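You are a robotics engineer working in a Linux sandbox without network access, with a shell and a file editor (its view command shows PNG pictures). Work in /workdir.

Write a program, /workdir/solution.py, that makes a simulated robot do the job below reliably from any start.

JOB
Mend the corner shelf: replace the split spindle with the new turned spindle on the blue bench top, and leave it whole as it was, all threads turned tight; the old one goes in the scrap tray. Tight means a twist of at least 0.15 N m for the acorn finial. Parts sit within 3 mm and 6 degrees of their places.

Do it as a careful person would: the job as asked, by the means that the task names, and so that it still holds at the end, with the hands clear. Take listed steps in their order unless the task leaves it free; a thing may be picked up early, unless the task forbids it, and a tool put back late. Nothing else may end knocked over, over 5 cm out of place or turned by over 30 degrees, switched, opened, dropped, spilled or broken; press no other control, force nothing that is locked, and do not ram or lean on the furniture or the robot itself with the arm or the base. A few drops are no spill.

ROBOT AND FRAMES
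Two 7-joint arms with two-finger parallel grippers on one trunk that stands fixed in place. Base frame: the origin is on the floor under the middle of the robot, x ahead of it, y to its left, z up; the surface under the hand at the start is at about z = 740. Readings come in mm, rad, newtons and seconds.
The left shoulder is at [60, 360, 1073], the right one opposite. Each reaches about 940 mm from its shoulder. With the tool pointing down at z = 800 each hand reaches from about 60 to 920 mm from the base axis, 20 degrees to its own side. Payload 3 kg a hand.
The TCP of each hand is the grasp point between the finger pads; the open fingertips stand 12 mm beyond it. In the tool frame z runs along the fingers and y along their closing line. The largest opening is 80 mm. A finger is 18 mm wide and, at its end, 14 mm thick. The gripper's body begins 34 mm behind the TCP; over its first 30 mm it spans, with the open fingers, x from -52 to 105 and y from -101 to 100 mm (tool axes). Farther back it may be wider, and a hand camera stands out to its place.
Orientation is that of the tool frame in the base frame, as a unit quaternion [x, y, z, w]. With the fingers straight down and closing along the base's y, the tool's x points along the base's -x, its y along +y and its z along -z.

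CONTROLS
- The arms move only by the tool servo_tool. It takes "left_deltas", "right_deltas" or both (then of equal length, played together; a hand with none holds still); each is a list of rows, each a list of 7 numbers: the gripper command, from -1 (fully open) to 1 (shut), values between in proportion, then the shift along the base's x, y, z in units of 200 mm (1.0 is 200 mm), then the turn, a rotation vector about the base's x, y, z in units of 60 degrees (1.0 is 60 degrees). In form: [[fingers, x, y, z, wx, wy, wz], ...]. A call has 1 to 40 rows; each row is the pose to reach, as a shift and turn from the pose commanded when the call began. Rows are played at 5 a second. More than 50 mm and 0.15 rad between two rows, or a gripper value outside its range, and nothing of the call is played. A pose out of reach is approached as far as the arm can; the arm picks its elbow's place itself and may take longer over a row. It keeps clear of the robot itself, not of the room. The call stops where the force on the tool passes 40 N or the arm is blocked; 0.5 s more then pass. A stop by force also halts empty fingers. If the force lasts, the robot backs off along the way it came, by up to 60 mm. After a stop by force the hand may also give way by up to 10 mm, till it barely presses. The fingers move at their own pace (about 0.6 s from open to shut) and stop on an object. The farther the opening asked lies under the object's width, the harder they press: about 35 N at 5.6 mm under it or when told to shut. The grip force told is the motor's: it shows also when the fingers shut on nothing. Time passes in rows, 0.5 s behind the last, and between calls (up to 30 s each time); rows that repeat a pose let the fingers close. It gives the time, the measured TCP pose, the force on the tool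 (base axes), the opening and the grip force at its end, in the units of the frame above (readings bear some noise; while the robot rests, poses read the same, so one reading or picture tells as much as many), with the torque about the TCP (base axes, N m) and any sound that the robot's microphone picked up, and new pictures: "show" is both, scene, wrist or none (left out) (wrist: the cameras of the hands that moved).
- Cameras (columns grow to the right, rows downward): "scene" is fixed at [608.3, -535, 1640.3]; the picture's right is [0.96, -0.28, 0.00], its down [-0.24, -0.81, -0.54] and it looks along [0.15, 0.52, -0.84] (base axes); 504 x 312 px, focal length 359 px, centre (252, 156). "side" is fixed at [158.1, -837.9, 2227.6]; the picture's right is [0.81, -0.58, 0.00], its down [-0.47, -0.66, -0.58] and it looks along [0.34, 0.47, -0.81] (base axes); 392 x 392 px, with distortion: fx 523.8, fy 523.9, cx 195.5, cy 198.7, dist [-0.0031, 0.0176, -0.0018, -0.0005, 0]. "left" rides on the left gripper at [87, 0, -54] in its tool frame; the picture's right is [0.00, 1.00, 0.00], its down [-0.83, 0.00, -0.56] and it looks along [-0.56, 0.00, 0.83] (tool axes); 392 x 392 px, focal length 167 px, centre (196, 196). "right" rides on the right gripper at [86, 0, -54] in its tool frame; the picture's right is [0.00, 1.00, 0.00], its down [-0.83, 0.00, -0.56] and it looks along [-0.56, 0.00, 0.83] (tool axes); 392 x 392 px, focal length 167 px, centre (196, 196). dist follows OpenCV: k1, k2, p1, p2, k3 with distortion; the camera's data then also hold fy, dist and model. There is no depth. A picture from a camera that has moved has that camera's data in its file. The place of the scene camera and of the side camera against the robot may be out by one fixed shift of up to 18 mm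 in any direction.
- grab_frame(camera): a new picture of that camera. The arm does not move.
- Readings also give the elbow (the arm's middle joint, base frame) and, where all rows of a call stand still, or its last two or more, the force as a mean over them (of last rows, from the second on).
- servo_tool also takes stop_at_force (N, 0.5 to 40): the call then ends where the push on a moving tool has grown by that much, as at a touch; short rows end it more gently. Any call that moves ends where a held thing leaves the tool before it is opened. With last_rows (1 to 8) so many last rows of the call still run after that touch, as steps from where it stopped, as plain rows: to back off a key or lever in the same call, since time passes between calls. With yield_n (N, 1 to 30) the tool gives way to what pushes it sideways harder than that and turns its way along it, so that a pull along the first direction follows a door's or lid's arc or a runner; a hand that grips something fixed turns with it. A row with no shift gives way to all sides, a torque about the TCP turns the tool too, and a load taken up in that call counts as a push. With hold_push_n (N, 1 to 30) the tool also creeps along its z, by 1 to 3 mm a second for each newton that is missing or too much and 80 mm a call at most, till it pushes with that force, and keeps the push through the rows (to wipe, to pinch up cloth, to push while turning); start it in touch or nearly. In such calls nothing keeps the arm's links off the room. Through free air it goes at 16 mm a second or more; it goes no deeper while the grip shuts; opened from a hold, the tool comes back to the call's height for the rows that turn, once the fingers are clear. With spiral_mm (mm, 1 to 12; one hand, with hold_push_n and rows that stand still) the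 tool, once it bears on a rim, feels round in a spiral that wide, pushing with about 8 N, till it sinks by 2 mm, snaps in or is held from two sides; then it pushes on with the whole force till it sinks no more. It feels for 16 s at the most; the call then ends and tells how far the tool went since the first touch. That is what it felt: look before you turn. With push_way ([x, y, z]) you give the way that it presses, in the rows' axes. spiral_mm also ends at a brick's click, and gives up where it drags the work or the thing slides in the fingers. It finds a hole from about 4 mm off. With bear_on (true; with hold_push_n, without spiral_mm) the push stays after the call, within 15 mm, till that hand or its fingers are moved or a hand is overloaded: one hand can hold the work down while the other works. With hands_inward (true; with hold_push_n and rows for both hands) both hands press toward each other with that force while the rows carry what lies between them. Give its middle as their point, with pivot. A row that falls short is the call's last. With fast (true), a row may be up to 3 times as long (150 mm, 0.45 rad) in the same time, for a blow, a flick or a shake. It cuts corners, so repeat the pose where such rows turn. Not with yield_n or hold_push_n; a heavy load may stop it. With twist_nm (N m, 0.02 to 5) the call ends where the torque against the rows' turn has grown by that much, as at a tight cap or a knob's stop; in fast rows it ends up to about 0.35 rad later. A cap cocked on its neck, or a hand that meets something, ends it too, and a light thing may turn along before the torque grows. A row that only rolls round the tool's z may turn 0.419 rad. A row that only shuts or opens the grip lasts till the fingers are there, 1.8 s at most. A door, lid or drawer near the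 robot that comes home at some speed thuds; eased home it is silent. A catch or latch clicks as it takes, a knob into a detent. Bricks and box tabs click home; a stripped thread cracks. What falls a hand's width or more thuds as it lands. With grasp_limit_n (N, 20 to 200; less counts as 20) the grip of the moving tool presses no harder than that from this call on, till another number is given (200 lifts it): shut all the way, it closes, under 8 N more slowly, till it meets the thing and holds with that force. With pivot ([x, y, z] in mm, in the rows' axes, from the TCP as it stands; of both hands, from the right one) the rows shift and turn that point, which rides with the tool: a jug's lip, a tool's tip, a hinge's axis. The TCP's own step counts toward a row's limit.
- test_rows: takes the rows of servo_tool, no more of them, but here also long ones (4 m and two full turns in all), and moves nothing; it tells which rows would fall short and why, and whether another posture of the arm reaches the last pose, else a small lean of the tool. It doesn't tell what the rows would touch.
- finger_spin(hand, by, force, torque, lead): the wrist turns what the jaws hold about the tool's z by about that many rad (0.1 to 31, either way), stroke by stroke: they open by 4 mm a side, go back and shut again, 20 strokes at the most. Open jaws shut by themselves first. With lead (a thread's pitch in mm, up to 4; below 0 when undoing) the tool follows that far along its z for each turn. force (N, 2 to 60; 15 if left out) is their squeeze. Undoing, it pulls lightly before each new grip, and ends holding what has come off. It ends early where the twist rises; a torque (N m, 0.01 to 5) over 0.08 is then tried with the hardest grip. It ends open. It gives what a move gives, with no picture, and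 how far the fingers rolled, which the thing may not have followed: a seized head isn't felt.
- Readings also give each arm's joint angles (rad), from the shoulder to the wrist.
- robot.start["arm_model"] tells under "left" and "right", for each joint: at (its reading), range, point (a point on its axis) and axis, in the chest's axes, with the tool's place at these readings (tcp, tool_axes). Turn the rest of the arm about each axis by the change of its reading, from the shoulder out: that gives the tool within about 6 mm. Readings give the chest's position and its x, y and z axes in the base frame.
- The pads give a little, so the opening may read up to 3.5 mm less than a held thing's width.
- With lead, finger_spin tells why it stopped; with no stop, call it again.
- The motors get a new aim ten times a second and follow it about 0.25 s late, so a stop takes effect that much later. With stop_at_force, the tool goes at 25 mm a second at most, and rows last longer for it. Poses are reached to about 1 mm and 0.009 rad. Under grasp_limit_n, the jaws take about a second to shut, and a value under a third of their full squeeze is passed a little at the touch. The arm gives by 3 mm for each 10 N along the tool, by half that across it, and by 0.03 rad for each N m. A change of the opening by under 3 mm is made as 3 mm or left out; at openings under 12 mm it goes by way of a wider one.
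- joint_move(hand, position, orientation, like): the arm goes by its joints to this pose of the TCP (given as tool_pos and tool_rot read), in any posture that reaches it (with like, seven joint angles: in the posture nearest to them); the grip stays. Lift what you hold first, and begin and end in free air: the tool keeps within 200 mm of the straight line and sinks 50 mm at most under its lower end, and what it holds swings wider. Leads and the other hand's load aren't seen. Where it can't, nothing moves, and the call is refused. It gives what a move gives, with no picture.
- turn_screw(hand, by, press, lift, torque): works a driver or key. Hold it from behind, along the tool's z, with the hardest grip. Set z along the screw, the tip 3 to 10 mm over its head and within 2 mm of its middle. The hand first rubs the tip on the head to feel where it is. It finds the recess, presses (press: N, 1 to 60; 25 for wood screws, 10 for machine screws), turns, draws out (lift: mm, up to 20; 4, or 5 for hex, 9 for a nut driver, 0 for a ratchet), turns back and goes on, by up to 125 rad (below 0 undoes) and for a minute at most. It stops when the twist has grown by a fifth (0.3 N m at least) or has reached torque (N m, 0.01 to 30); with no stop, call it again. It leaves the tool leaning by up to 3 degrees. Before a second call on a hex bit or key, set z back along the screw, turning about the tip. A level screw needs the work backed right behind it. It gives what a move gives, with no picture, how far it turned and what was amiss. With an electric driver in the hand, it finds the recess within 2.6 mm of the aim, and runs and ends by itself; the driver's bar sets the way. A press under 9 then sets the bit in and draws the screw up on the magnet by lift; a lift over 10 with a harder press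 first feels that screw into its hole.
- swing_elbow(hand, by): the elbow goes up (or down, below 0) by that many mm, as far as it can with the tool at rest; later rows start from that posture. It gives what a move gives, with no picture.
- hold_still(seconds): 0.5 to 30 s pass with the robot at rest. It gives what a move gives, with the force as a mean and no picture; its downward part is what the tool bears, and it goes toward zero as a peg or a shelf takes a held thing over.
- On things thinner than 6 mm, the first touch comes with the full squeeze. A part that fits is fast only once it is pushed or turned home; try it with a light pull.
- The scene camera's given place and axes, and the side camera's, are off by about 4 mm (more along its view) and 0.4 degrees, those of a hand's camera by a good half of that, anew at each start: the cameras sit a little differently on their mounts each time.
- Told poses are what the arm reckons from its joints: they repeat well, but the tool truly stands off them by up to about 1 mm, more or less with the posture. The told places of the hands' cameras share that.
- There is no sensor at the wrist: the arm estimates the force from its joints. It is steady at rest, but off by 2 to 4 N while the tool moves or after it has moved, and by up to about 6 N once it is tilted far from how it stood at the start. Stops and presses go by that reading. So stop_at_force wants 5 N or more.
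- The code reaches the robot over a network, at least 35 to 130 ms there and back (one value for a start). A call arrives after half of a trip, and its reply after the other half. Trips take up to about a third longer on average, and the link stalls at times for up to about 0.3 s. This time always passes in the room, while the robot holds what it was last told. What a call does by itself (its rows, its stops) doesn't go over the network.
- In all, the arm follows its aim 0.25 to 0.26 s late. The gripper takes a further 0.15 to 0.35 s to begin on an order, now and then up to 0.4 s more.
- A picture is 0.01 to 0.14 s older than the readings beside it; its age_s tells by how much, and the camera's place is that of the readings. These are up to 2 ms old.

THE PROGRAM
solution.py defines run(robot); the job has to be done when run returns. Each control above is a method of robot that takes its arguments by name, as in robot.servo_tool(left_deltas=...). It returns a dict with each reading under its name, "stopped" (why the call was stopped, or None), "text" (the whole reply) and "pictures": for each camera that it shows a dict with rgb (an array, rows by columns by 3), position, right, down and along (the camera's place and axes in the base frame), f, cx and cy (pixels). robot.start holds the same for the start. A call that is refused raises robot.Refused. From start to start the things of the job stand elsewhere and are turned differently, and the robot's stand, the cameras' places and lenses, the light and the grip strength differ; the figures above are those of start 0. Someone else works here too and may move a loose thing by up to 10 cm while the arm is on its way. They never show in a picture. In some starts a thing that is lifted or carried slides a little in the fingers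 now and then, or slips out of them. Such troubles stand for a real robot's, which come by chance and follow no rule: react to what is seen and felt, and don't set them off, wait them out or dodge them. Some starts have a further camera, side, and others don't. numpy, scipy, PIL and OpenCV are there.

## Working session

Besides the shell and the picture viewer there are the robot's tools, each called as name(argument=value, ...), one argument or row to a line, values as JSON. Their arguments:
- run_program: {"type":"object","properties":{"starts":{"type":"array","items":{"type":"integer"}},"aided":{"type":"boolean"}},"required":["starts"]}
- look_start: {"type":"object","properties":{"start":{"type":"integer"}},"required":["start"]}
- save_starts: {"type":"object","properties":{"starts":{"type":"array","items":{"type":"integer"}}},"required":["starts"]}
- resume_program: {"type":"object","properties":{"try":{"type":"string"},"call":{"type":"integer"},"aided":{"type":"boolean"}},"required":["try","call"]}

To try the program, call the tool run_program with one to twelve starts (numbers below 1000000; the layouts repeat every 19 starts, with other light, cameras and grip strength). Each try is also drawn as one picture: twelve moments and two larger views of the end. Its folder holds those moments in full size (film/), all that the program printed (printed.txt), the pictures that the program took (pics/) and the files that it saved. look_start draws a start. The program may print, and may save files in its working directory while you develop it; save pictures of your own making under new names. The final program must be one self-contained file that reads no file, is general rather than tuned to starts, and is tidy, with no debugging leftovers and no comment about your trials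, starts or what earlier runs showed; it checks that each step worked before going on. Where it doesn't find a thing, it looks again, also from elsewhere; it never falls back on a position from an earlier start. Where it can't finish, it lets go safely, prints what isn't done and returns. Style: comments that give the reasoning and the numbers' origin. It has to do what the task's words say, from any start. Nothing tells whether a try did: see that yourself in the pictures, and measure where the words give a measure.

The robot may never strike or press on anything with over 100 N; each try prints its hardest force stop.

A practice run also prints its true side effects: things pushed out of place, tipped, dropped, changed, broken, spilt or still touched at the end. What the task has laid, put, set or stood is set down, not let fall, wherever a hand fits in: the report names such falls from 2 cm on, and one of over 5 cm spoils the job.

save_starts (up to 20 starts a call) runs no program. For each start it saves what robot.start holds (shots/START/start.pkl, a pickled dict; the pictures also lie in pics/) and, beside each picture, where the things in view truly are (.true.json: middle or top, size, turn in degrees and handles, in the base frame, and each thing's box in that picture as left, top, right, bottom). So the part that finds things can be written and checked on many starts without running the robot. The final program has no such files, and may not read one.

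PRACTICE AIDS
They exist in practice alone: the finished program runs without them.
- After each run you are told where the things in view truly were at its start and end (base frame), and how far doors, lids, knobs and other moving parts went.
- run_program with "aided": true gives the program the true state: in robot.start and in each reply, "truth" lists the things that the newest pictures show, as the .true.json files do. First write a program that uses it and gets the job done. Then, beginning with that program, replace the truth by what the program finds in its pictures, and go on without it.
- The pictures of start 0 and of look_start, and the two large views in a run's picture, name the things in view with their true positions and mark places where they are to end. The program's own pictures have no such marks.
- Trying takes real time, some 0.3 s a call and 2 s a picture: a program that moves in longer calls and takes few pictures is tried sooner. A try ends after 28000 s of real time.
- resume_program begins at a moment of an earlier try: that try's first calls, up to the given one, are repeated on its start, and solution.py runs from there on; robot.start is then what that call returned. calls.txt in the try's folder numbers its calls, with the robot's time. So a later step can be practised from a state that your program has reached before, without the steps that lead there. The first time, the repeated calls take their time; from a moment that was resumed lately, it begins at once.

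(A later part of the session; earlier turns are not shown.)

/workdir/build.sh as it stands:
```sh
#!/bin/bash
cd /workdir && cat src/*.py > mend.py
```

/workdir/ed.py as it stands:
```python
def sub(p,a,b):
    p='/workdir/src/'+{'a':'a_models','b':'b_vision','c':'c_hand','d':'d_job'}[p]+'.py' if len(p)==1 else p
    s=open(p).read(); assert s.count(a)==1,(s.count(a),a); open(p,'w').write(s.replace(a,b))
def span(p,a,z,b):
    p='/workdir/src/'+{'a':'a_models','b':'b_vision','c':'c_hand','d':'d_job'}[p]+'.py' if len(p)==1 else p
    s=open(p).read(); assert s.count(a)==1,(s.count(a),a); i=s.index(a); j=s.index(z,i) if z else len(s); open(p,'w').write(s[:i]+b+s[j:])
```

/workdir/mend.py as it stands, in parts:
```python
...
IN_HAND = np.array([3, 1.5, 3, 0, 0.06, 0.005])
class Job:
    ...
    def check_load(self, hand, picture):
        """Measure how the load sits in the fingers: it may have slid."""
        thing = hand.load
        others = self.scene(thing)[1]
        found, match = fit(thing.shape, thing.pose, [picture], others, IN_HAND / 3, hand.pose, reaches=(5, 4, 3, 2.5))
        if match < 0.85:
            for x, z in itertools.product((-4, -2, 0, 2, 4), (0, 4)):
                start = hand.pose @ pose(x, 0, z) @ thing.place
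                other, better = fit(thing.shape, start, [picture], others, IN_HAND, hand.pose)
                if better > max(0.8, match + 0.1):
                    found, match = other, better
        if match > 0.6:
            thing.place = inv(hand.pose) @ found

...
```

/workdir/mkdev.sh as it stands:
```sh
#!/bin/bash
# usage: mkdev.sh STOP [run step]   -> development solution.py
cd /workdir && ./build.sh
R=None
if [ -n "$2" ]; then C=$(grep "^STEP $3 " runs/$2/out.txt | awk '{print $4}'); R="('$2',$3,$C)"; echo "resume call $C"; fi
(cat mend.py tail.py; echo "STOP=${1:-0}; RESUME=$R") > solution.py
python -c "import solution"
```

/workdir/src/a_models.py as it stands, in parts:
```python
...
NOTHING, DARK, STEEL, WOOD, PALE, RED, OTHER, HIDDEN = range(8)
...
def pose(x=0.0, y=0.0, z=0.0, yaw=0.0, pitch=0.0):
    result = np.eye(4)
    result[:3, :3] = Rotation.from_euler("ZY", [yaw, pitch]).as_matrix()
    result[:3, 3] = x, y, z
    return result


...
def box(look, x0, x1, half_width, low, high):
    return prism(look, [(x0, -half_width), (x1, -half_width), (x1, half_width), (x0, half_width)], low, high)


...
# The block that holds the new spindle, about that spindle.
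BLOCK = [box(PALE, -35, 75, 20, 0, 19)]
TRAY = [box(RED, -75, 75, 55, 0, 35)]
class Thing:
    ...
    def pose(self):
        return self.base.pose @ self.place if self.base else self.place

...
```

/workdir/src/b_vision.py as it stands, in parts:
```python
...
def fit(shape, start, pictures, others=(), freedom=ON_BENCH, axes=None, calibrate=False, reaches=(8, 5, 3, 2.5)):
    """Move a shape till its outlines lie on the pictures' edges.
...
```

View /workdir/pics/m1.png

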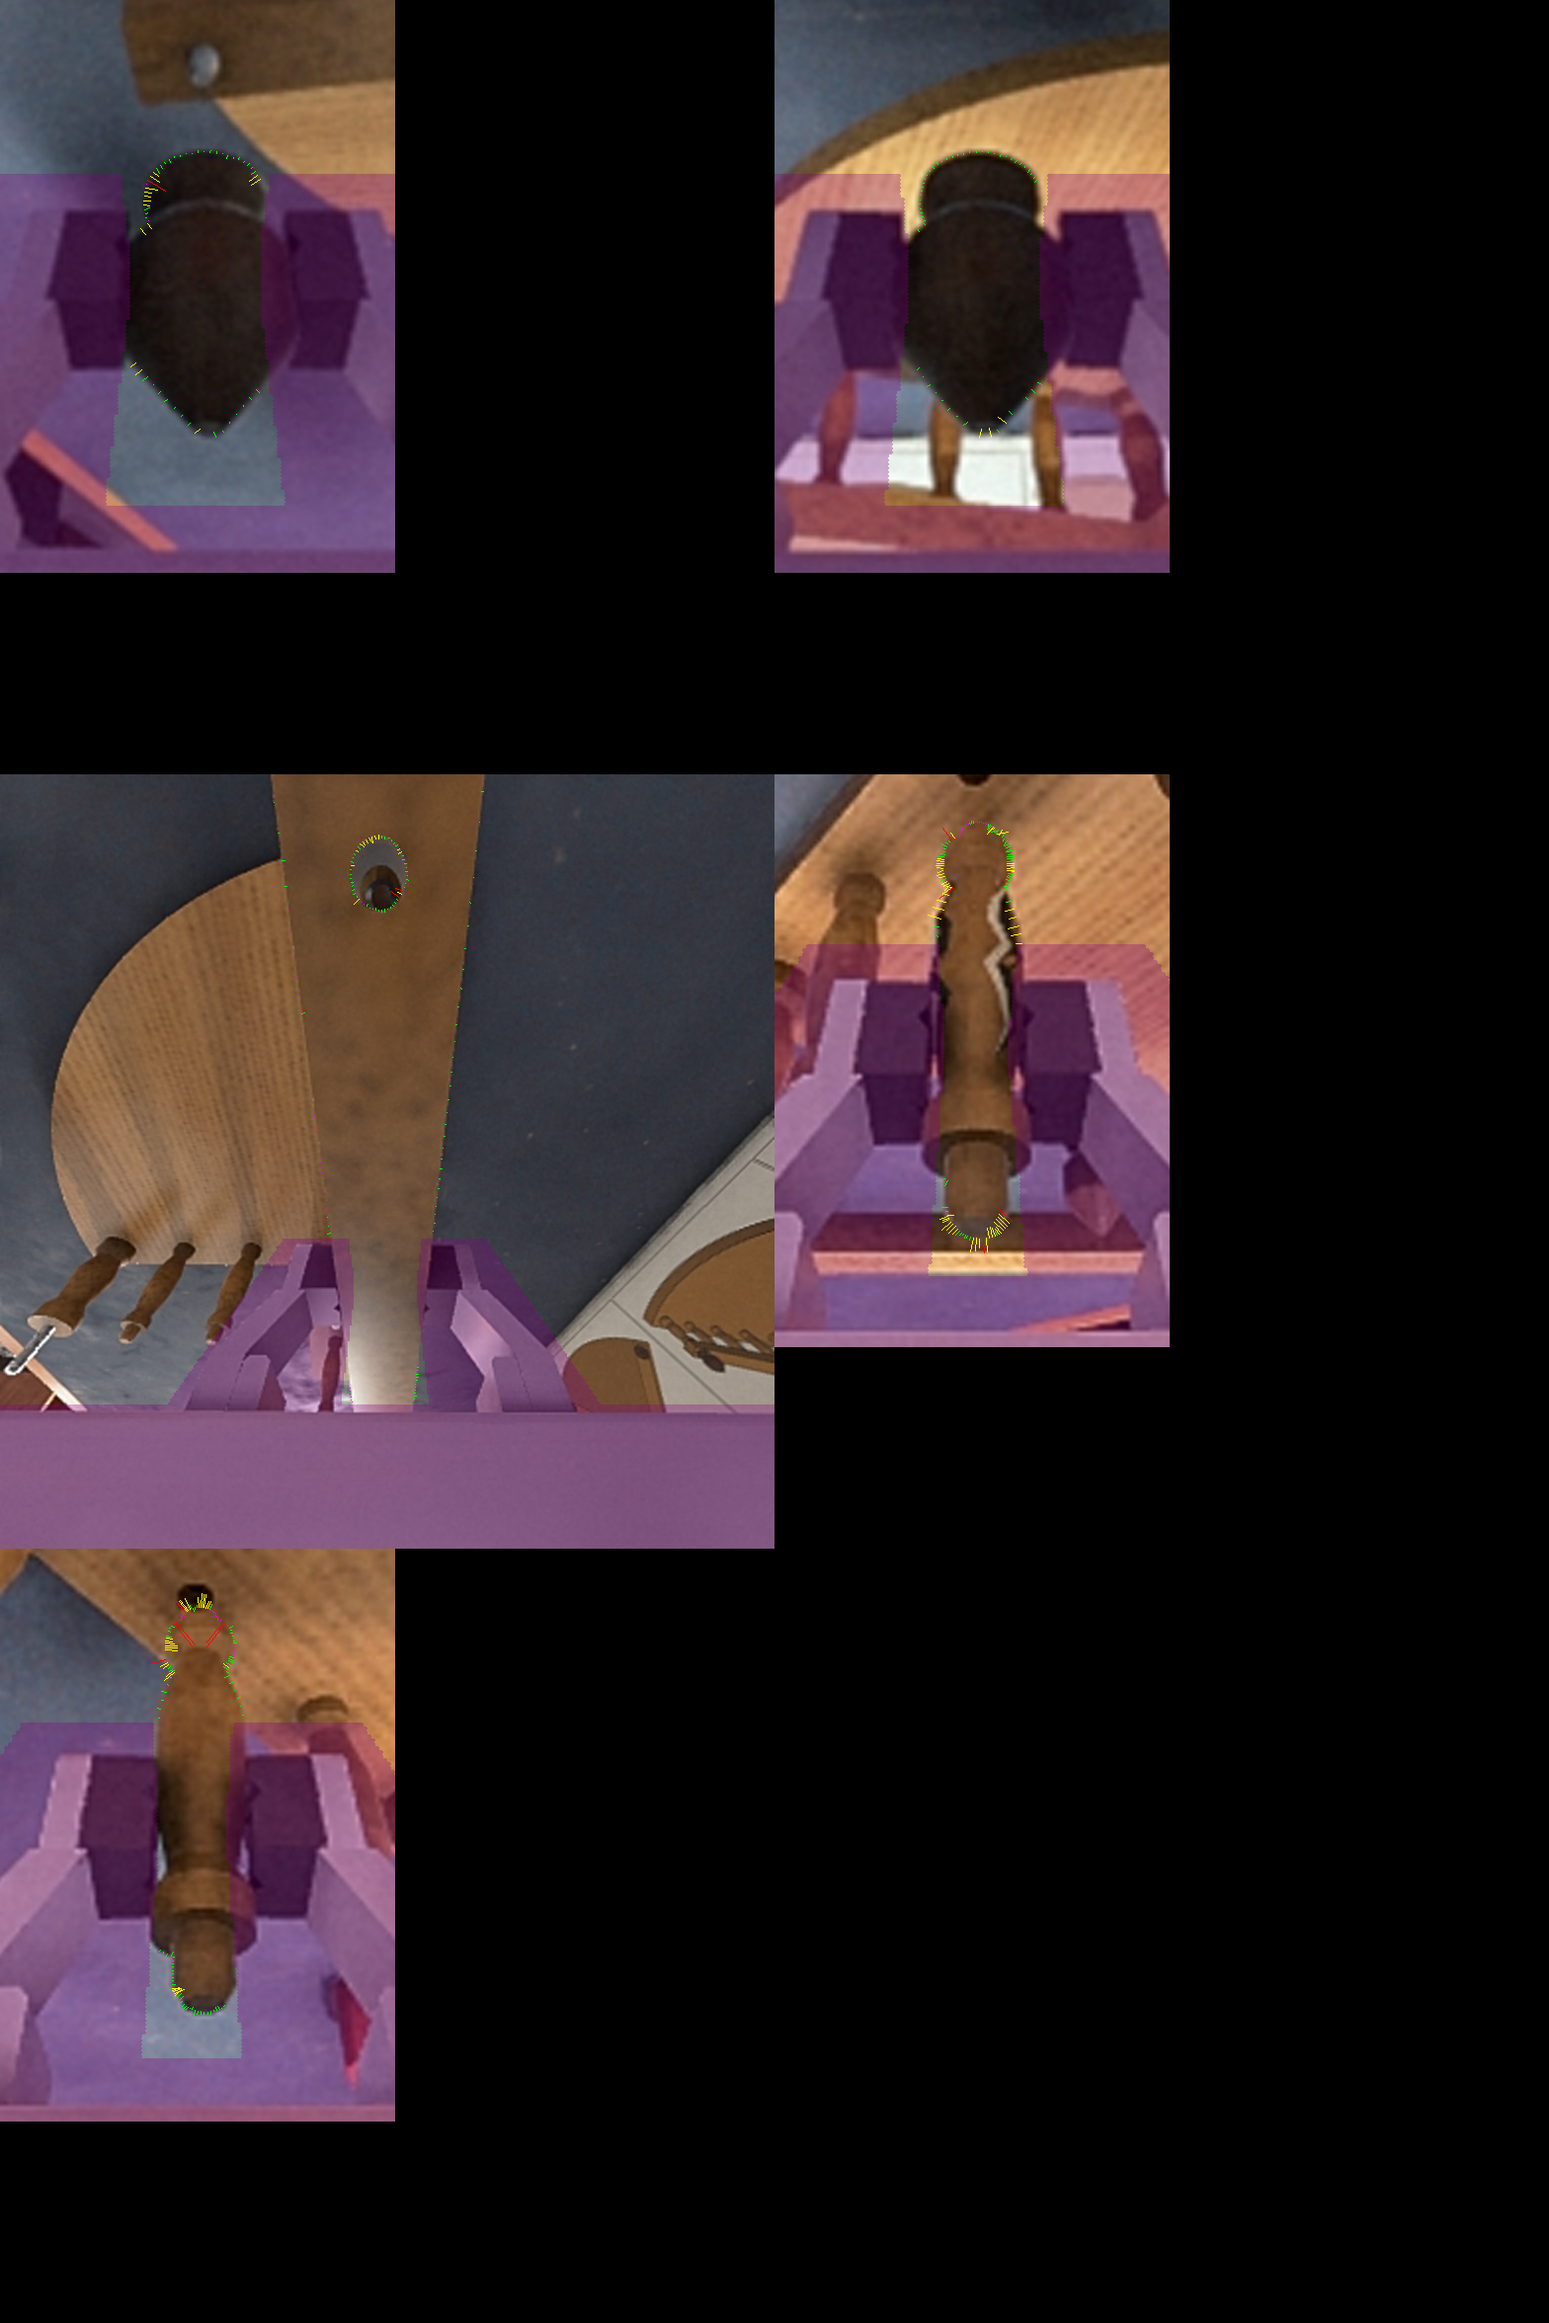

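```bash
cd /workdir; python - <<'E'
from ed import *
sub('a',"box(PALE, -35, 75, 20, 0, 19)","box(PALE, -35, 85, 25, 0, 19)")
span('d',"        found, match = fit(thing.shape, thing.pose","        if match > 0.6:",'''        rail = thing in self.rails
        freedom = IN_HAND * (1 if rail else [0.1, 1, 1, 0, 0.3, 0])
        found, match = fit(thing.shape, thing.pose, [picture], others, freedom / 3, hand.pose, reaches=(4, 4, 3, 2.5))
        if match < 0.8:
            for x, z in itertools.product((-4, -2, 0, 2, 4) if rail else [0], (0, 4)):
                start = hand.pose @ pose(x, 0, z) @ thing.place
                other, better = fit(thing.shape, start, [picture], others, freedom, hand.pose)
                if better > max(0.75, match + 0.1):
                    found, match = other, better
''')
E
./mkdev.sh 0
```

```text
(no output)
```

run_program(
  starts=[40,41,42,44,45,48,51,52,53,54,55,62],
  aided=true,
)

```text
start 40: the program ran to its end; ended at 878 s after 364 calls; force stops 0; side effects: none; picture: runs/017_start40/film.png
truly, at the start (base frame, mm): galleried corner shelf middle [675.0, -81.0, 793.0], turned -176.0 degrees; turned spindle middle [720.0, 23.0, 790.0], turned -176.0 degrees; turned spindle middle [615.0, -260.0, 789.0], turned -90.0 degrees; turned spindle middle [622.0, 17.0, 790.0], turned -176.0 degrees; turned spindle middle [773.0, -22.0, 790.0], turned -176.0 degrees; turned spindle middle [776.0, -72.0, 790.0], turned -176.0 degrees; turned spindle middle [779.0, -121.0, 790.0], turned -176.0 degrees; lower gallery rail middle [669.0, 20.0, 829.0], turned -176.0 degrees; upper gallery rail middle [776.0, -74.0, 829.0], turned -86.0 degrees; acorn finial middle [769.0, 27.0, 857.0], turned -176.0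 degrees; acorn finial middle [573.0, 14.0, 857.0], turned -176.0 degrees; acorn finial middle [782.0, -170.0, 857.0], turned -176.0 degrees; split spindle middle [671.0, 20.0, 790.0], turned -176.0 degrees; scrap tray top [620.0, 154.0, 744.0], turned -20.0 degrees; scrap tray middle [620.0, 154.0, 757.0], turned -20.0 degrees
truly, at the end (base frame, mm): galleried corner shelf middle [667.0, -84.0, 793.0], turned -177.0 degrees; turned spindle middle [713.0, 20.0, 790.0], turned -177.0 degrees; turned spindle middle [664.0, 17.0, 790.0], turned -73.0 degrees; turned spindle middle [615.0, 15.0, 790.0], turned -177.0 degrees; turned spindle middle [765.0, -26.0, 790.0], turned -178.0 degrees; turned spindle middle [767.0, -75.0, 790.0], turned -178.0 degrees; turned spindle middle [770.0, -124.0, 790.0], turned -178.0 degrees; lower gallery rail middle [662.0, 17.0, 829.0], turned -177.0 degrees; upper gallery rail middle [768.0, -77.0, 829.0], turned -87.0 degrees; acorn finial middle [762.0, 23.0, 857.0], turned 21.0 degrees; acorn finial middle [565.0, 12.0, 857.0], turned -168.0 degrees; acorn finial middle [773.0, -174.0, 857.0], turned 133.0 degrees; split spindle middle [612.0, 144.0, 751.0], turned -110.0 degrees; scrap tray top [620.0, 155.0, 744.0], turned -20.0 degrees
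The shelf is mended.

start 41: the program ran to its end; ended at 420 s after 193 calls; force stops 0; side effects: none; picture: runs/017_start41/film.png
truly, at the start (base frame, mm): galleried corner shelf middle [466.0, 11.0, 793.0], turned 163.0 degrees; turned spindle middle [546.0, 92.0, 790.0], turned 163.0 degrees; turned spindle middle [615.0, -260.0, 789.0], turned -90.0 degrees; turned spindle middle [452.0, 122.0, 790.0], turned 163.0 degrees; turned spindle middle [578.0, 31.0, 790.0], turned 163.0 degrees; turned spindle middle [564.0, -16.0, 790.0], turned 163.0 degrees; turned spindle middle [549.0, -63.0, 790.0], turned 163.0 degrees; lower gallery rail middle [497.0, 108.0, 829.0], turned 163.0 degrees; upper gallery rail middle [563.0, -18.0, 829.0], turned -107.0 degrees; acorn finial middle [593.0, 78.0, 857.0], turned 163.0 degrees; acorn finial middle [405.0, 136.0, 857.0], turned 163.0 degrees; acorn finial middle [535.0, -110.0, 857.0], turned 163.0 degrees; split spindle middle [499.0, 107.0, 790.0], turned 163.0 degrees; scrap tray top [615.0, 330.0, 744.0], turned -90.0 degrees; scrap tray middle [615.0, 330.0, 757.0], turned -90.0 degrees
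truly, at the end (base frame, mm): galleried corner shelf middle [466.0, 10.0, 793.0], turned 163.0 degrees; turned spindle middle [545.0, 92.0, 790.0], turned 163.0 degrees; turned spindle middle [615.0, -260.0, 789.0], turned -90.0 degrees; turned spindle middle [451.0, 121.0, 790.0], turned 163.0 degrees; turned spindle middle [578.0, 30.0, 790.0], turned 163.0 degrees; turned spindle middle [563.0, -17.0, 790.0], turned 163.0 degrees; turned spindle middle [549.0, -64.0, 790.0], turned 162.0 degrees; lower gallery rail middle [725.0, -347.0, 749.0], turned 90.0 degrees; upper gallery rail middle [498.0, -373.0, 749.0], turned 150.0 degrees; acorn finial middle [676.0, -124.0, 759.0], turned -114.0 degrees; acorn finial middle [475.0, -249.0, 759.0], turned -138.0 degrees; acorn finial middle [375.0, -124.0, 759.0], turned -80.0 degrees; split spindle middle [399.0, -199.0, 778.0], turned -158.0 degrees; scrap tray top [615.0, 330.0, 744.0], turned -90.0 degrees
Trying to put the split spindle in the tray: the right hand can't get to [602. 325. 904.]
Trying to put the split spindle in the tray: the right hand can't get to [602. 325. 904.]
Trying to put the split spindle in the tray: the right hand can't get to [617. 330. 801.]
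Not done: put the split spindle in the tray; fit the new spindle; fit the lower rail; fit the upper rail; screw the first finial tight; screw the corner finial tight; screw the third finial tight; slide the shelf back

start 42: the program ran to its end; ended at 358 s after 144 calls; force stops 0; side effects: none; picture: runs/017_start42/film.png
truly, at the start (base frame, mm): galleried corner shelf middle [654.0, -129.0, 793.0], turned 105.0 degrees; turned spindle middle [766.0, -153.0, 790.0], turned 105.0 degrees; turned spindle middle [665.0, -310.0, 789.0], turned -90.0 degrees; turned spindle middle [740.0, -58.0, 790.0], turned 105.0 degrees; turned spindle middle [731.0, -213.0, 790.0], turned 105.0 degrees; turned spindle middle [683.0, -226.0, 790.0], turned 105.0 degrees; turned spindle middle [636.0, -239.0, 790.0], turned 105.0 degrees; lower gallery rail middle [752.0, -104.0, 829.0], turned 105.0 degrees; upper gallery rail middle [681.0, -227.0, 829.0], turned -165.0 degrees; acorn finial middle [778.0, -201.0, 857.0], turned 105.0 degrees; acorn finial middle [727.0, -10.0, 857.0], turned 105.0 degrees; acorn finial middle [588.0, -252.0, 857.0], turned 105.0 degrees; split spindle middle [753.0, -105.0, 790.0], turned 105.0 degrees; scrap tray top [665.0, 280.0, 744.0], turned -90.0 degrees; scrap tray middle [665.0, 280.0, 757.0], turned -90.0 degrees
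truly, at the end (base frame, mm): galleried corner shelf middle [651.0, -130.0, 793.0], turned 105.0 degrees; turned spindle middle [762.0, -154.0, 790.0], turned 106.0 degrees; turned spindle middle [665.0, -310.0, 789.0], turned -90.0 degrees; turned spindle middle [736.0, -59.0, 790.0], turned 106.0 degrees; turned spindle middle [728.0, -214.0, 790.0], turned 105.0 degrees; turned spindle middle [680.0, -227.0, 790.0], turned 105.0 degrees; turned spindle middle [633.0, -240.0, 790.0], turned 105.0 degrees; lower gallery rail middle [748.0, -105.0, 829.0], turned 105.0 degrees; upper gallery rail middle [449.0, -25.0, 749.0], turned -120.0 degrees; acorn finial middle [525.0, -49.0, 759.0], turned -146.0 degrees; acorn finial middle [575.0, 26.0, 759.0], turned -168.0 degrees; acorn finial middle [501.0, -125.0, 759.0], turned -134.0 degrees; split spindle middle [749.0, -106.0, 790.0], turned 105.0 degrees; scrap tray top [665.0, 280.0, 744.0], turned -90.0 degrees; shelf leaflet middle [992.0, -100.0, 873.0], turned -95.0 degrees
DROPPED take off the lower rail the lower rail slipped out of the fingers call 132

start 44: the program ran to its end; ended at 795 s after 323 calls; force stops 0; side effects: none; picture: runs/017_start44/film.png
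truly, at the start (base frame, mm): galleried corner shelf middle [632.0, -158.0, 793.0], turned -176.0 degrees; turned spindle middle [676.0, -54.0, 790.0], turned -176.0 degrees; turned spindle middle [615.0, -310.0, 789.0], turned -90.0 degrees; turned spindle middle [578.0, -61.0, 790.0], turned -176.0 degrees; turned spindle middle [729.0, -100.0, 790.0], turned -176.0 degrees; turned spindle middle [732.0, -149.0, 790.0], turned -176.0 degrees; turned spindle middle [736.0, -198.0, 790.0], turned -176.0 degrees; lower gallery rail middle [625.0, -57.0, 829.0], turned -176.0 degrees; upper gallery rail middle [732.0, -151.0, 829.0], turned -86.0 degrees; acorn finial middle [725.0, -50.0, 857.0], turned -176.0 degrees; acorn finial middle [529.0, -64.0, 857.0], turned -176.0 degrees; acorn finial middle [739.0, -247.0, 857.0], turned -176.0 degrees; split spindle middle [627.0, -57.0, 790.0], turned -176.0 degrees; scrap tray top [630.0, 94.0, 744.0], turned -151.0 degrees; scrap tray middle [630.0, 94.0, 757.0], turned -151.0 degrees
truly, at the end (base frame, mm): galleried corner shelf middle [631.0, -159.0, 793.0], turned -177.0 degrees; turned spindle middle [678.0, -55.0, 790.0], turned -176.0 degrees; turned spindle middle [629.0, -58.0, 790.0], turned -72.0 degrees; turned spindle middle [580.0, -60.0, 790.0], turned -175.0 degrees; turned spindle middle [730.0, -102.0, 790.0], turned -179.0 degrees; turned spindle middle [732.0, -151.0, 790.0], turned -179.0 degrees; turned spindle middle [735.0, -201.0, 790.0], turned 179.0 degrees; lower gallery rail middle [627.0, -58.0, 829.0], turned -177.0 degrees; upper gallery rail middle [732.0, -154.0, 829.0], turned -87.0 degrees; acorn finial middle [727.0, -53.0, 857.0], turned 57.0 degrees; acorn finial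 middle [531.0, -62.0, 857.0], turned -2.0 degrees; acorn finial middle [737.0, -250.0, 857.0], turned -143.0 degrees; split spindle middle [625.0, 101.0, 752.0], turned 31.0 degrees; scrap tray top [629.0, 94.0, 744.0], turned -151.0 degrees
The shelf is mended.

start 45: the program ran to its end; ended at 330 s after 131 calls; force stops 0; side effects: none; picture: runs/017_start45/film.png
truly, at the start (base frame, mm): galleried corner shelf middle [471.0, 4.0, 793.0], turned 104.0 degrees; turned spindle middle [582.0, -22.0, 790.0], turned 104.0 degrees; turned spindle middle [615.0, -260.0, 789.0], turned -90.0 degrees; turned spindle middle [558.0, 74.0, 790.0], turned 104.0 degrees; turned spindle middle [546.0, -81.0, 790.0], turned 104.0 degrees; turned spindle middle [499.0, -94.0, 790.0], turned 104.0 degrees; turned spindle middle [451.0, -106.0, 790.0], turned 104.0 degrees; lower gallery rail middle [569.0, 28.0, 829.0], turned 104.0 degrees; upper gallery rail middle [497.0, -94.0, 829.0], turned -166.0 degrees; acorn finial middle [594.0, -69.0, 857.0], turned 104.0 degrees; acorn finial middle [546.0, 122.0, 857.0], turned 104.0 degrees; acorn finial middle [403.0, -118.0, 857.0], turned 104.0 degrees; split spindle middle [570.0, 26.0, 790.0], turned 104.0 degrees; scrap tray top [761.0, 138.0, 744.0], turned -93.0 degrees; scrap tray middle [761.0, 138.0, 757.0], turned -93.0 degrees
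truly, at the end (base frame, mm): galleried corner shelf middle [467.0, 3.0, 793.0], turned 104.0 degrees; turned spindle middle [578.0, -23.0, 790.0], turned 104.0 degrees; turned spindle middle [615.0, -260.0, 789.0], turned -90.0 degrees; turned spindle middle [554.0, 73.0, 790.0], turned 104.0 degrees; turned spindle middle [542.0, -83.0, 790.0], turned 104.0 degrees; turned spindle middle [495.0, -95.0, 790.0], turned 104.0 degrees; turned spindle middle [447.0, -107.0, 790.0], turned 104.0 degrees; lower gallery rail middle [565.0, 27.0, 829.0], turned 104.0 degrees; upper gallery rail middle [493.0, -95.0, 829.0], turned -166.0 degrees; acorn finial middle [375.0, 101.0, 759.0], turned -168.0 degrees; acorn finial middle [400.0, 176.0, 759.0], turned 165.0 degrees; acorn finial middle [325.0, 1.0, 759.0], turned -176.0 degrees; split spindle middle [566.0, 25.0, 790.0], turned 104.0 degrees; scrap tray top [761.0, 138.0, 744.0], turned -93.0 degrees; scrap tray middle [761.0, 138.0, 757.0], turned -93.0 degrees; shelf leaflet middle [966.0, 21.0, 873.0], turned -91.0 degrees
DROPPED take off the upper rail the upper rail slipped out of the fingers call 119

start 48: the program ran to its end; ended at 407 s after 180 calls; force stops 0; side effects: none; picture: runs/017_start48/film.png
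truly, at the start (base frame, mm): galleried corner shelf middle [506.0, -24.0, 793.0], turned -147.0 degrees; turned spindle middle [494.0, 89.0, 790.0], turned -147.0 degrees; turned spindle middle [665.0, -310.0, 789.0], turned -90.0 degrees; turned spindle middle [412.0, 35.0, 790.0], turned -147.0 degrees; turned spindle middle [563.0, 74.0, 790.0], turned -147.0 degrees; turned spindle middle [590.0, 33.0, 790.0], turned -147.0 degrees; turned spindle middle [617.0, -8.0, 790.0], turned -147.0 degrees; lower gallery rail middle [451.0, 61.0, 829.0], turned -147.0 degrees; upper gallery rail middle [591.0, 31.0, 829.0], turned -57.0 degrees; acorn finial middle [536.0, 116.0, 857.0], turned -147.0 degrees; acorn finial middle [371.0, 8.0, 857.0], turned -147.0 degrees; acorn finial middle [643.0, -49.0, 857.0], turned -147.0 degrees; split spindle middle [453.0, 62.0, 790.0], turned -147.0 degrees; scrap tray top [809.0, 50.0, 744.0], turned 36.0 degrees
truly, at the end (base frame, mm): galleried corner shelf middle [505.0, -26.0, 793.0], turned -146.0 degrees; turned spindle middle [491.0, 87.0, 790.0], turned -146.0 degrees; turned spindle middle [665.0, -310.0, 789.0], turned -90.0 degrees; turned spindle middle [410.0, 32.0, 790.0], turned -146.0 degrees; turned spindle middle [560.0, 74.0, 790.0], turned -147.0 degrees; turned spindle middle [587.0, 33.0, 790.0], turned -147.0 degrees; turned spindle middle [615.0, -8.0, 790.0], turned -147.0 degrees; lower gallery rail middle [474.0, -323.0, 749.0], turned 150.0 degrees; upper gallery rail middle [427.0, 227.0, 749.0], turned 60.0 degrees; acorn finial middle [449.0, -176.0, 759.0], turned -75.0 degrees; acorn finial middle [376.0, -149.0, 759.0], turned -89.0 degrees; acorn finial middle [524.0, -175.0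, 759.0], turned -45.0 degrees; split spindle middle [450.0, -400.0, 778.0], turned -156.0 degrees; scrap tray top [809.0, 50.0, 744.0], turned 36.0 degrees
Trying to put the split spindle in the tray: the right hand can't get to [799.  42. 904.]
Trying to put the split spindle in the tray: the right hand can't get to [799.  42. 904.]
Trying to put the split spindle in the tray: the right hand can't get to [799.  42. 904.]
Not done: put the split spindle in the tray; fit the new spindle; fit the lower rail; fit the upper rail; screw the first finial tight; screw the corner finial tight; screw the third finial tight; slide the shelf back

start 51: the program ran to its end; ended at 8 s after 6 calls; force stops 6, the hardest at 56 N; side effects: none; picture: runs/017_start51/film.png
truly, at the start (base frame, mm): galleried corner shelf middle [510.0, -259.0, 793.0], turned 158.0 degrees; turned spindle middle [596.0, -185.0, 790.0], turned 158.0 degrees; turned spindle middle [615.0, -460.0, 789.0], turned -90.0 degrees; turned spindle middle [505.0, -147.0, 790.0], turned 158.0 degrees; turned spindle middle [623.0, -249.0, 790.0], turned 158.0 degrees; turned spindle middle [604.0, -295.0, 790.0], turned 158.0 degrees; turned spindle middle [586.0, -340.0, 790.0], turned 158.0 degrees; lower gallery rail middle [549.0, -165.0, 829.0], turned 158.0 degrees; upper gallery rail middle [604.0, -297.0, 829.0], turned -112.0 degrees; acorn finial middle [642.0, -204.0, 857.0], turned 158.0 degrees; acorn finial middle [460.0, -129.0, 857.0], turned 158.0 degrees; acorn finial middle [567.0, -386.0, 857.0], turned 158.0 degrees; split spindle middle [551.0, -166.0, 790.0], turned 158.0 degrees; scrap tray top [615.0, 130.0, 744.0], turned -90.0 degrees; scrap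 tray middle [615.0, 130.0, 757.0], turned -90.0 degrees
truly, at the end (base frame, mm): galleried corner shelf middle [510.0, -259.0, 793.0], turned 158.0 degrees; turned spindle middle [596.0, -185.0, 790.0], turned 158.0 degrees; turned spindle middle [615.0, -460.0, 789.0], turned -90.0 degrees; turned spindle middle [505.0, -147.0, 790.0], turned 158.0 degrees; turned spindle middle [623.0, -249.0, 790.0], turned 158.0 degrees; turned spindle middle [604.0, -295.0, 790.0], turned 158.0 degrees; turned spindle middle [586.0, -340.0, 790.0], turned 158.0 degrees; lower gallery rail middle [549.0, -165.0, 829.0], turned 158.0 degrees; upper gallery rail middle [604.0, -297.0, 829.0], turned -112.0 degrees; acorn finial middle [642.0, -204.0, 857.0], turned 158.0 degrees; acorn finial middle [460.0, -129.0, 857.0], turned 158.0 degrees; acorn finial middle [567.0, -386.0, 857.0], turned 158.0 degrees; split spindle middle [551.0, -166.0, 790.0], turned 158.0 degrees; scrap tray top [615.0, 130.0, 744.0], turned -90.0 degrees
Trying to find the shelf, the new spindle and the tray: the left hand was stopped on its way to [ 400.  520. 1120.]
Trying to find the shelf, the new spindle and the tray: the left hand was stopped on its way to [ 400.  520. 1120.]
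Trying to find the shelf, the new spindle and the tray: the left hand was stopped on its way to [ 400.  520. 1120.]
Trying to clear the hands away: the left hand was stopped on its way to [ 400.  520. 1120.]
Trying to clear the hands away: the left hand was stopped on its way to [ 400.  520. 1120.]
Trying to clear the hands away: the left hand was stopped on its way to [ 400.  520. 1120.]
Not done: find the shelf, the new spindle and the tray; tell which spindle is split; take off the first finial; take off the corner finial; take off the third finial; take off the upper rail; take off the lower rail; put the split spindle in the tray; fit the new spindle; fit the lower rail; fit the upper rail; screw the first finial tight; screw the corner finial tight; screw the third finial tight; slide the shelf back

start 52: the program ran to its end; ended at 451 s after 201 calls; force stops 0; side effects: none; picture: runs/017_start52/film.png
truly, at the start (base frame, mm): galleried corner shelf middle [639.0, 49.0, 793.0], turned 134.0 degrees; turned spindle middle [748.0, 82.0, 790.0], turned 134.0 degrees; turned spindle middle [615.0, -260.0, 789.0], turned -90.0 degrees; turned spindle middle [679.0, 153.0, 790.0], turned 134.0 degrees; turned spindle middle [747.0, 13.0, 790.0], turned 134.0 degrees; turned spindle middle [712.0, -22.0, 790.0], turned 134.0 degrees; turned spindle middle [676.0, -56.0, 790.0], turned 134.0 degrees; lower gallery rail middle [712.0, 119.0, 829.0], turned 134.0 degrees; upper gallery rail middle [710.0, -23.0, 829.0], turned -136.0 degrees; acorn finial middle [782.0, 47.0, 857.0], turned 134.0 degrees; acorn finial middle [645.0, 188.0, 857.0], turned 134.0 degrees; acorn finial middle [641.0, -90.0, 857.0], turned 134.0 degrees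; split spindle middle [714.0, 118.0, 790.0], turned 134.0 degrees; scrap tray top [615.0, 330.0, 744.0], turned -90.0 degrees; scrap tray middle [615.0, 330.0, 757.0], turned -90.0 degrees
truly, at the end (base frame, mm): galleried corner shelf middle [578.0, 9.0, 793.0], turned 134.0 degrees; turned spindle middle [686.0, 42.0, 790.0], turned 134.0 degrees; turned spindle middle [615.0, -260.0, 789.0], turned -90.0 degrees; turned spindle middle [618.0, 113.0, 790.0], turned 134.0 degrees; turned spindle middle [685.0, -28.0, 790.0], turned 134.0 degrees; turned spindle middle [650.0, -62.0, 790.0], turned 134.0 degrees; turned spindle middle [614.0, -96.0, 790.0], turned 134.0 degrees; lower gallery rail middle [750.0, -249.0, 749.0], turned 120.0 degrees; upper gallery rail middle [425.0, 173.0, 749.0], turned -120.0 degrees; acorn finial middle [425.0, 25.0, 759.0], turned -142.0 degrees; acorn finial middle [424.0, -125.0, 759.0], turned -164.0 degrees; acorn finial middle [451.0, -50.0, 759.0], turned -134.0 degrees; split spindle middle [476.0, -225.0, 778.0], turned 154.0 degrees; scrap tray top [615.0, 330.0, 744.0], turned -90.0 degrees
Trying to put the split spindle in the tray: the right hand can't get to [593. 327. 905.]
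Trying to put the split spindle in the tray: the right hand can't get to [593. 327. 905.]
Trying to put the split spindle in the tray: the right hand can't get to [593. 327. 905.]
Not done: put the split spindle in the tray; fit the new spindle; fit the lower rail; fit the upper rail; screw the first finial tight; screw the corner finial tight; screw the third finial tight; slide the shelf back

start 53: the program ran to its end; ended at 413 s after 190 calls; force stops 0; side effects: none; picture: runs/017_start53/film.png
truly, at the start (base frame, mm): galleried corner shelf middle [709.0, -65.0, 793.0], turned 69.0 degrees; turned spindle middle [784.0, -150.0, 790.0], turned 69.0 degrees; turned spindle middle [665.0, -310.0, 789.0], turned -90.0 degrees; turned spindle middle [820.0, -59.0, 790.0], turned 69.0 degrees; turned spindle middle [721.0, -178.0, 790.0], turned 69.0 degrees; turned spindle middle [675.0, -160.0, 790.0], turned 69.0 degrees; turned spindle middle [629.0, -142.0, 790.0], turned 69.0 degrees; lower gallery rail middle [803.0, -103.0, 829.0], turned 69.0 degrees; upper gallery rail middle [673.0, -159.0, 829.0], turned 159.0 degrees; acorn finial middle [766.0, -196.0, 857.0], turned 69.0 degrees; acorn finial middle [838.0, -13.0, 857.0], turned 69.0 degrees; acorn finial middle [583.0, -124.0, 857.0], turned 69.0 degrees; split spindle middle [802.0, -104.0, 790.0], turned 69.0 degrees; scrap tray top [665.0, 280.0, 744.0], turned -90.0 degrees; scrap tray middle [665.0, 280.0, 757.0], turned -90.0 degrees
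truly, at the end (base frame, mm): galleried corner shelf middle [617.0, -101.0, 793.0], turned 68.0 degrees; turned spindle middle [691.0, -187.0, 790.0], turned 68.0 degrees; turned spindle middle [665.0, -310.0, 789.0], turned -90.0 degrees; turned spindle middle [728.0, -96.0, 790.0], turned 68.0 degrees; turned spindle middle [628.0, -214.0, 790.0], turned 68.0 degrees; turned spindle middle [582.0, -196.0, 790.0], turned 68.0 degrees; turned spindle middle [536.0, -178.0, 790.0], turned 68.0 degrees; lower gallery rail middle [452.0, -348.0, 749.0], turned 90.0 degrees; upper gallery rail middle [424.0, -1.0, 749.0], turned -120.0 degrees; acorn finial middle [525.0, 1.0, 759.0], turned 175.0 degrees; acorn finial middle [526.0, -324.0, 759.0], turned 159.0 degrees; acorn finial middle [625.0, 50.0, 759.0], turned 156.0 degrees; split spindle middle [661.0, 279.0, 752.0], turned 110.0 degrees; scrap tray top [666.0, 280.0, 744.0], turned -90.0 degrees
Trying to put the split spindle in the tray: the right hand can't get to [581. 192. 890.]
Trying to put the split spindle in the tray: the right hand has no room or reach for that
Trying to put the split spindle in the tray: the right hand has no room or reach for that
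Not done: put the split spindle in the tray; fit the new spindle; fit the lower rail; fit the upper rail; screw the first finial tight; screw the corner finial tight; screw the third finial tight; slide the shelf back

start 54: the program ran to its end; ended at 802 s after 330 calls; force stops 0; side effects: none; picture: runs/017_start54/film.png
truly, at the start (base frame, mm): galleried corner shelf middle [467.0, -102.0, 793.0], turned 98.0 degrees; turned spindle middle [574.0, -138.0, 790.0], turned 98.0 degrees; turned spindle middle [615.0, -260.0, 789.0], turned -90.0 degrees; turned spindle middle [560.0, -41.0, 790.0], turned 98.0 degrees; turned spindle middle [533.0, -194.0, 790.0], turned 98.0 degrees; turned spindle middle [484.0, -201.0, 790.0], turned 98.0 degrees; turned spindle middle [435.0, -208.0, 790.0], turned 98.0 degrees; lower gallery rail middle [567.0, -88.0, 829.0], turned 98.0 degrees; upper gallery rail middle [482.0, -202.0, 829.0], turned -172.0 degrees; acorn finial middle [582.0, -187.0, 857.0], turned 98.0 degrees; acorn finial middle [553.0, 8.0, 857.0], turned 98.0 degrees; acorn finial middle [387.0, -216.0, 857.0], turned 98.0 degrees; split spindle middle [567.0, -89.0, 790.0], turned 98.0 degrees; scrap tray top [562.0, 165.0, 744.0], turned 99.0 degrees; scrap tray middle [562.0, 165.0, 757.0], turned 99.0 degrees; shelf leaflet middle [888.0, 16.0, 873.0], turned -89.0 degrees
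truly, at the end (base frame, mm): galleried corner shelf middle [467.0, -101.0, 793.0], turned 98.0 degrees; turned spindle middle [574.0, -138.0, 790.0], turned 97.0 degrees; turned spindle middle [567.0, -89.0, 790.0], turned -101.0 degrees; turned spindle middle [560.0, -41.0, 790.0], turned 98.0 degrees; turned spindle middle [532.0, -194.0, 790.0], turned 97.0 degrees; turned spindle middle [483.0, -201.0, 790.0], turned 97.0 degrees; turned spindle middle [434.0, -208.0, 790.0], turned 97.0 degrees; lower gallery rail middle [567.0, -88.0, 829.0], turned 98.0 degrees; upper gallery rail middle [481.0, -201.0, 829.0], turned -172.0 degrees; acorn finial middle [581.0, -187.0, 857.0], turned -18.0 degrees; acorn finial middle [554.0, 8.0, 857.0], turned -68.0 degrees; acorn finial middle [386.0, -214.0, 857.0], turned 152.0 degrees; split spindle middle [557.0, 165.0, 752.0], turned -80.0 degrees; scrap tray top [562.0, 166.0, 744.0], turned 99.0 degrees
The shelf is mended.

start 55: the program ran to its end; ended at 880 s after 373 calls; force stops 1, the hardest at 40 N; side effects: none; picture: runs/017_start55/film.png
truly, at the start (base frame, mm): galleried corner shelf middle [443.0, -137.0, 793.0], turned 87.0 degrees; turned spindle middle [541.0, -194.0, 790.0], turned 87.0 degrees; turned spindle middle [615.0, -360.0, 789.0], turned -90.0 degrees; turned spindle middle [546.0, -96.0, 790.0], turned 87.0 degrees; turned spindle middle [490.0, -241.0, 790.0], turned 87.0 degrees; turned spindle middle [440.0, -238.0, 790.0], turned 87.0 degrees; turned spindle middle [391.0, -236.0, 790.0], turned 87.0 degrees; lower gallery rail middle [544.0, -143.0, 829.0], turned 87.0 degrees; upper gallery rail middle [438.0, -238.0, 829.0], turned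 177.0 degrees; acorn finial middle [539.0, -244.0, 857.0], turned 87.0 degrees; acorn finial middle [549.0, -47.0, 857.0], turned 87.0 degrees; acorn finial middle [342.0, -233.0, 857.0], turned 87.0 degrees; split spindle middle [544.0, -145.0, 790.0], turned 87.0 degrees; scrap tray top [648.0, 118.0, 744.0], turned 83.0 degrees; scrap tray middle [648.0, 118.0, 757.0], turned 83.0 degrees; shelf leaflet middle [863.0, -171.0, 873.0], turned -93.0 degrees
truly, at the end (base frame, mm): galleried corner shelf middle [440.0, -133.0, 793.0], turned 87.0 degrees; turned spindle middle [538.0, -191.0, 790.0], turned 88.0 degrees; turned spindle middle [541.0, -142.0, 790.0], turned -49.0 degrees; turned spindle middle [544.0, -93.0, 790.0], turned 88.0 degrees; turned spindle middle [486.0, -237.0, 790.0], turned 86.0 degrees; turned spindle middle [437.0, -234.0, 790.0], turned 86.0 degrees; turned spindle middle [388.0, -231.0, 790.0], turned 86.0 degrees; lower gallery rail middle [541.0, -140.0, 829.0], turned 87.0 degrees; upper gallery rail middle [434.0, -234.0, 829.0], turned 177.0 degrees; acorn finial middle [535.0, -240.0, 857.0], turned -71.0 degrees; acorn finial middle [547.0, -44.0, 857.0], turned -112.0 degrees; acorn finial middle [338.0, -228.0, 857.0], turned 44.0 degrees; split spindle middle [647.0, 124.0, 752.0], turned 80.0 degrees; scrap tray top [648.0, 119.0, 744.0], turned 84.0 degrees
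The shelf is mended.

start 62: the program ran to its end; ended at 245 s after 108 calls; force stops 0; side effects: none; picture: runs/017_start62/film.png
truly, at the start (base frame, mm): galleried corner shelf middle [618.0, -115.0, 793.0], turned 162.0 degrees; turned spindle middle [699.0, -35.0, 790.0], turned 162.0 degrees; turned spindle middle [615.0, -360.0, 789.0], turned -90.0 degrees; turned spindle middle [605.0, -4.0, 790.0], turned 162.0 degrees; turned spindle middle [731.0, -97.0, 790.0], turned 162.0 degrees; turned spindle middle [715.0, -143.0, 790.0], turned 162.0 degrees; turned spindle middle [700.0, -190.0, 790.0], turned 162.0 degrees; lower gallery rail middle [650.0, -19.0, 829.0], turned 162.0 degrees; upper gallery rail middle [715.0, -145.0, 829.0], turned -108.0 degrees; acorn finial middle [746.0, -50.0, 857.0], turned 162.0 degrees; acorn finial middle [558.0, 11.0, 857.0], turned 162.0 degrees; acorn finial middle [685.0, -237.0, 857.0], turned 162.0 degrees; split spindle middle [652.0, -19.0, 790.0], turned 162.0 degrees; scrap tray top [615.0, 230.0, 744.0], turned -90.0 degrees; scrap tray middle [615.0, 230.0, 757.0], turned -90.0 degrees; shelf leaflet middle [888.0, -193.0, 873.0], turned -89.0 degrees
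truly, at the end (base frame, mm): galleried corner shelf middle [587.0, -120.0, 793.0], turned 163.0 degrees; turned spindle middle [666.0, -38.0, 790.0], turned 163.0 degrees; turned spindle middle [615.0, -360.0, 789.0], turned -90.0 degrees; turned spindle middle [572.0, -9.0, 790.0], turned 163.0 degrees; turned spindle middle [699.0, -99.0, 790.0], turned 163.0 degrees; turned spindle middle [685.0, -146.0, 790.0], turned 163.0 degrees; turned spindle middle [671.0, -193.0, 790.0], turned 163.0 degrees; lower gallery rail middle [617.0, -23.0, 829.0], turned 163.0 degrees; upper gallery rail middle [684.0, -148.0, 829.0], turned -107.0 degrees; acorn finial middle [540.0, -133.0, 779.0], turned -35.0 degrees; acorn finial middle [525.0, 5.0, 857.0], turned 163.0 degrees; acorn finial middle [500.0, -250.0, 759.0], turned -97.0 degrees; split spindle middle [619.0, -24.0, 790.0], turned 163.0 degrees; scrap tray top [615.0, 230.0, 744.0], turned -90.0 degrees; shelf leaflet middle [888.0, -193.0, 873.0], turned -89.0 degrees; scrap tray middle [615.0, 230.0, 757.0], turned -90.0 degrees
DROPPED take off the corner finial the corner finial slipped out of the fingers call 89
```

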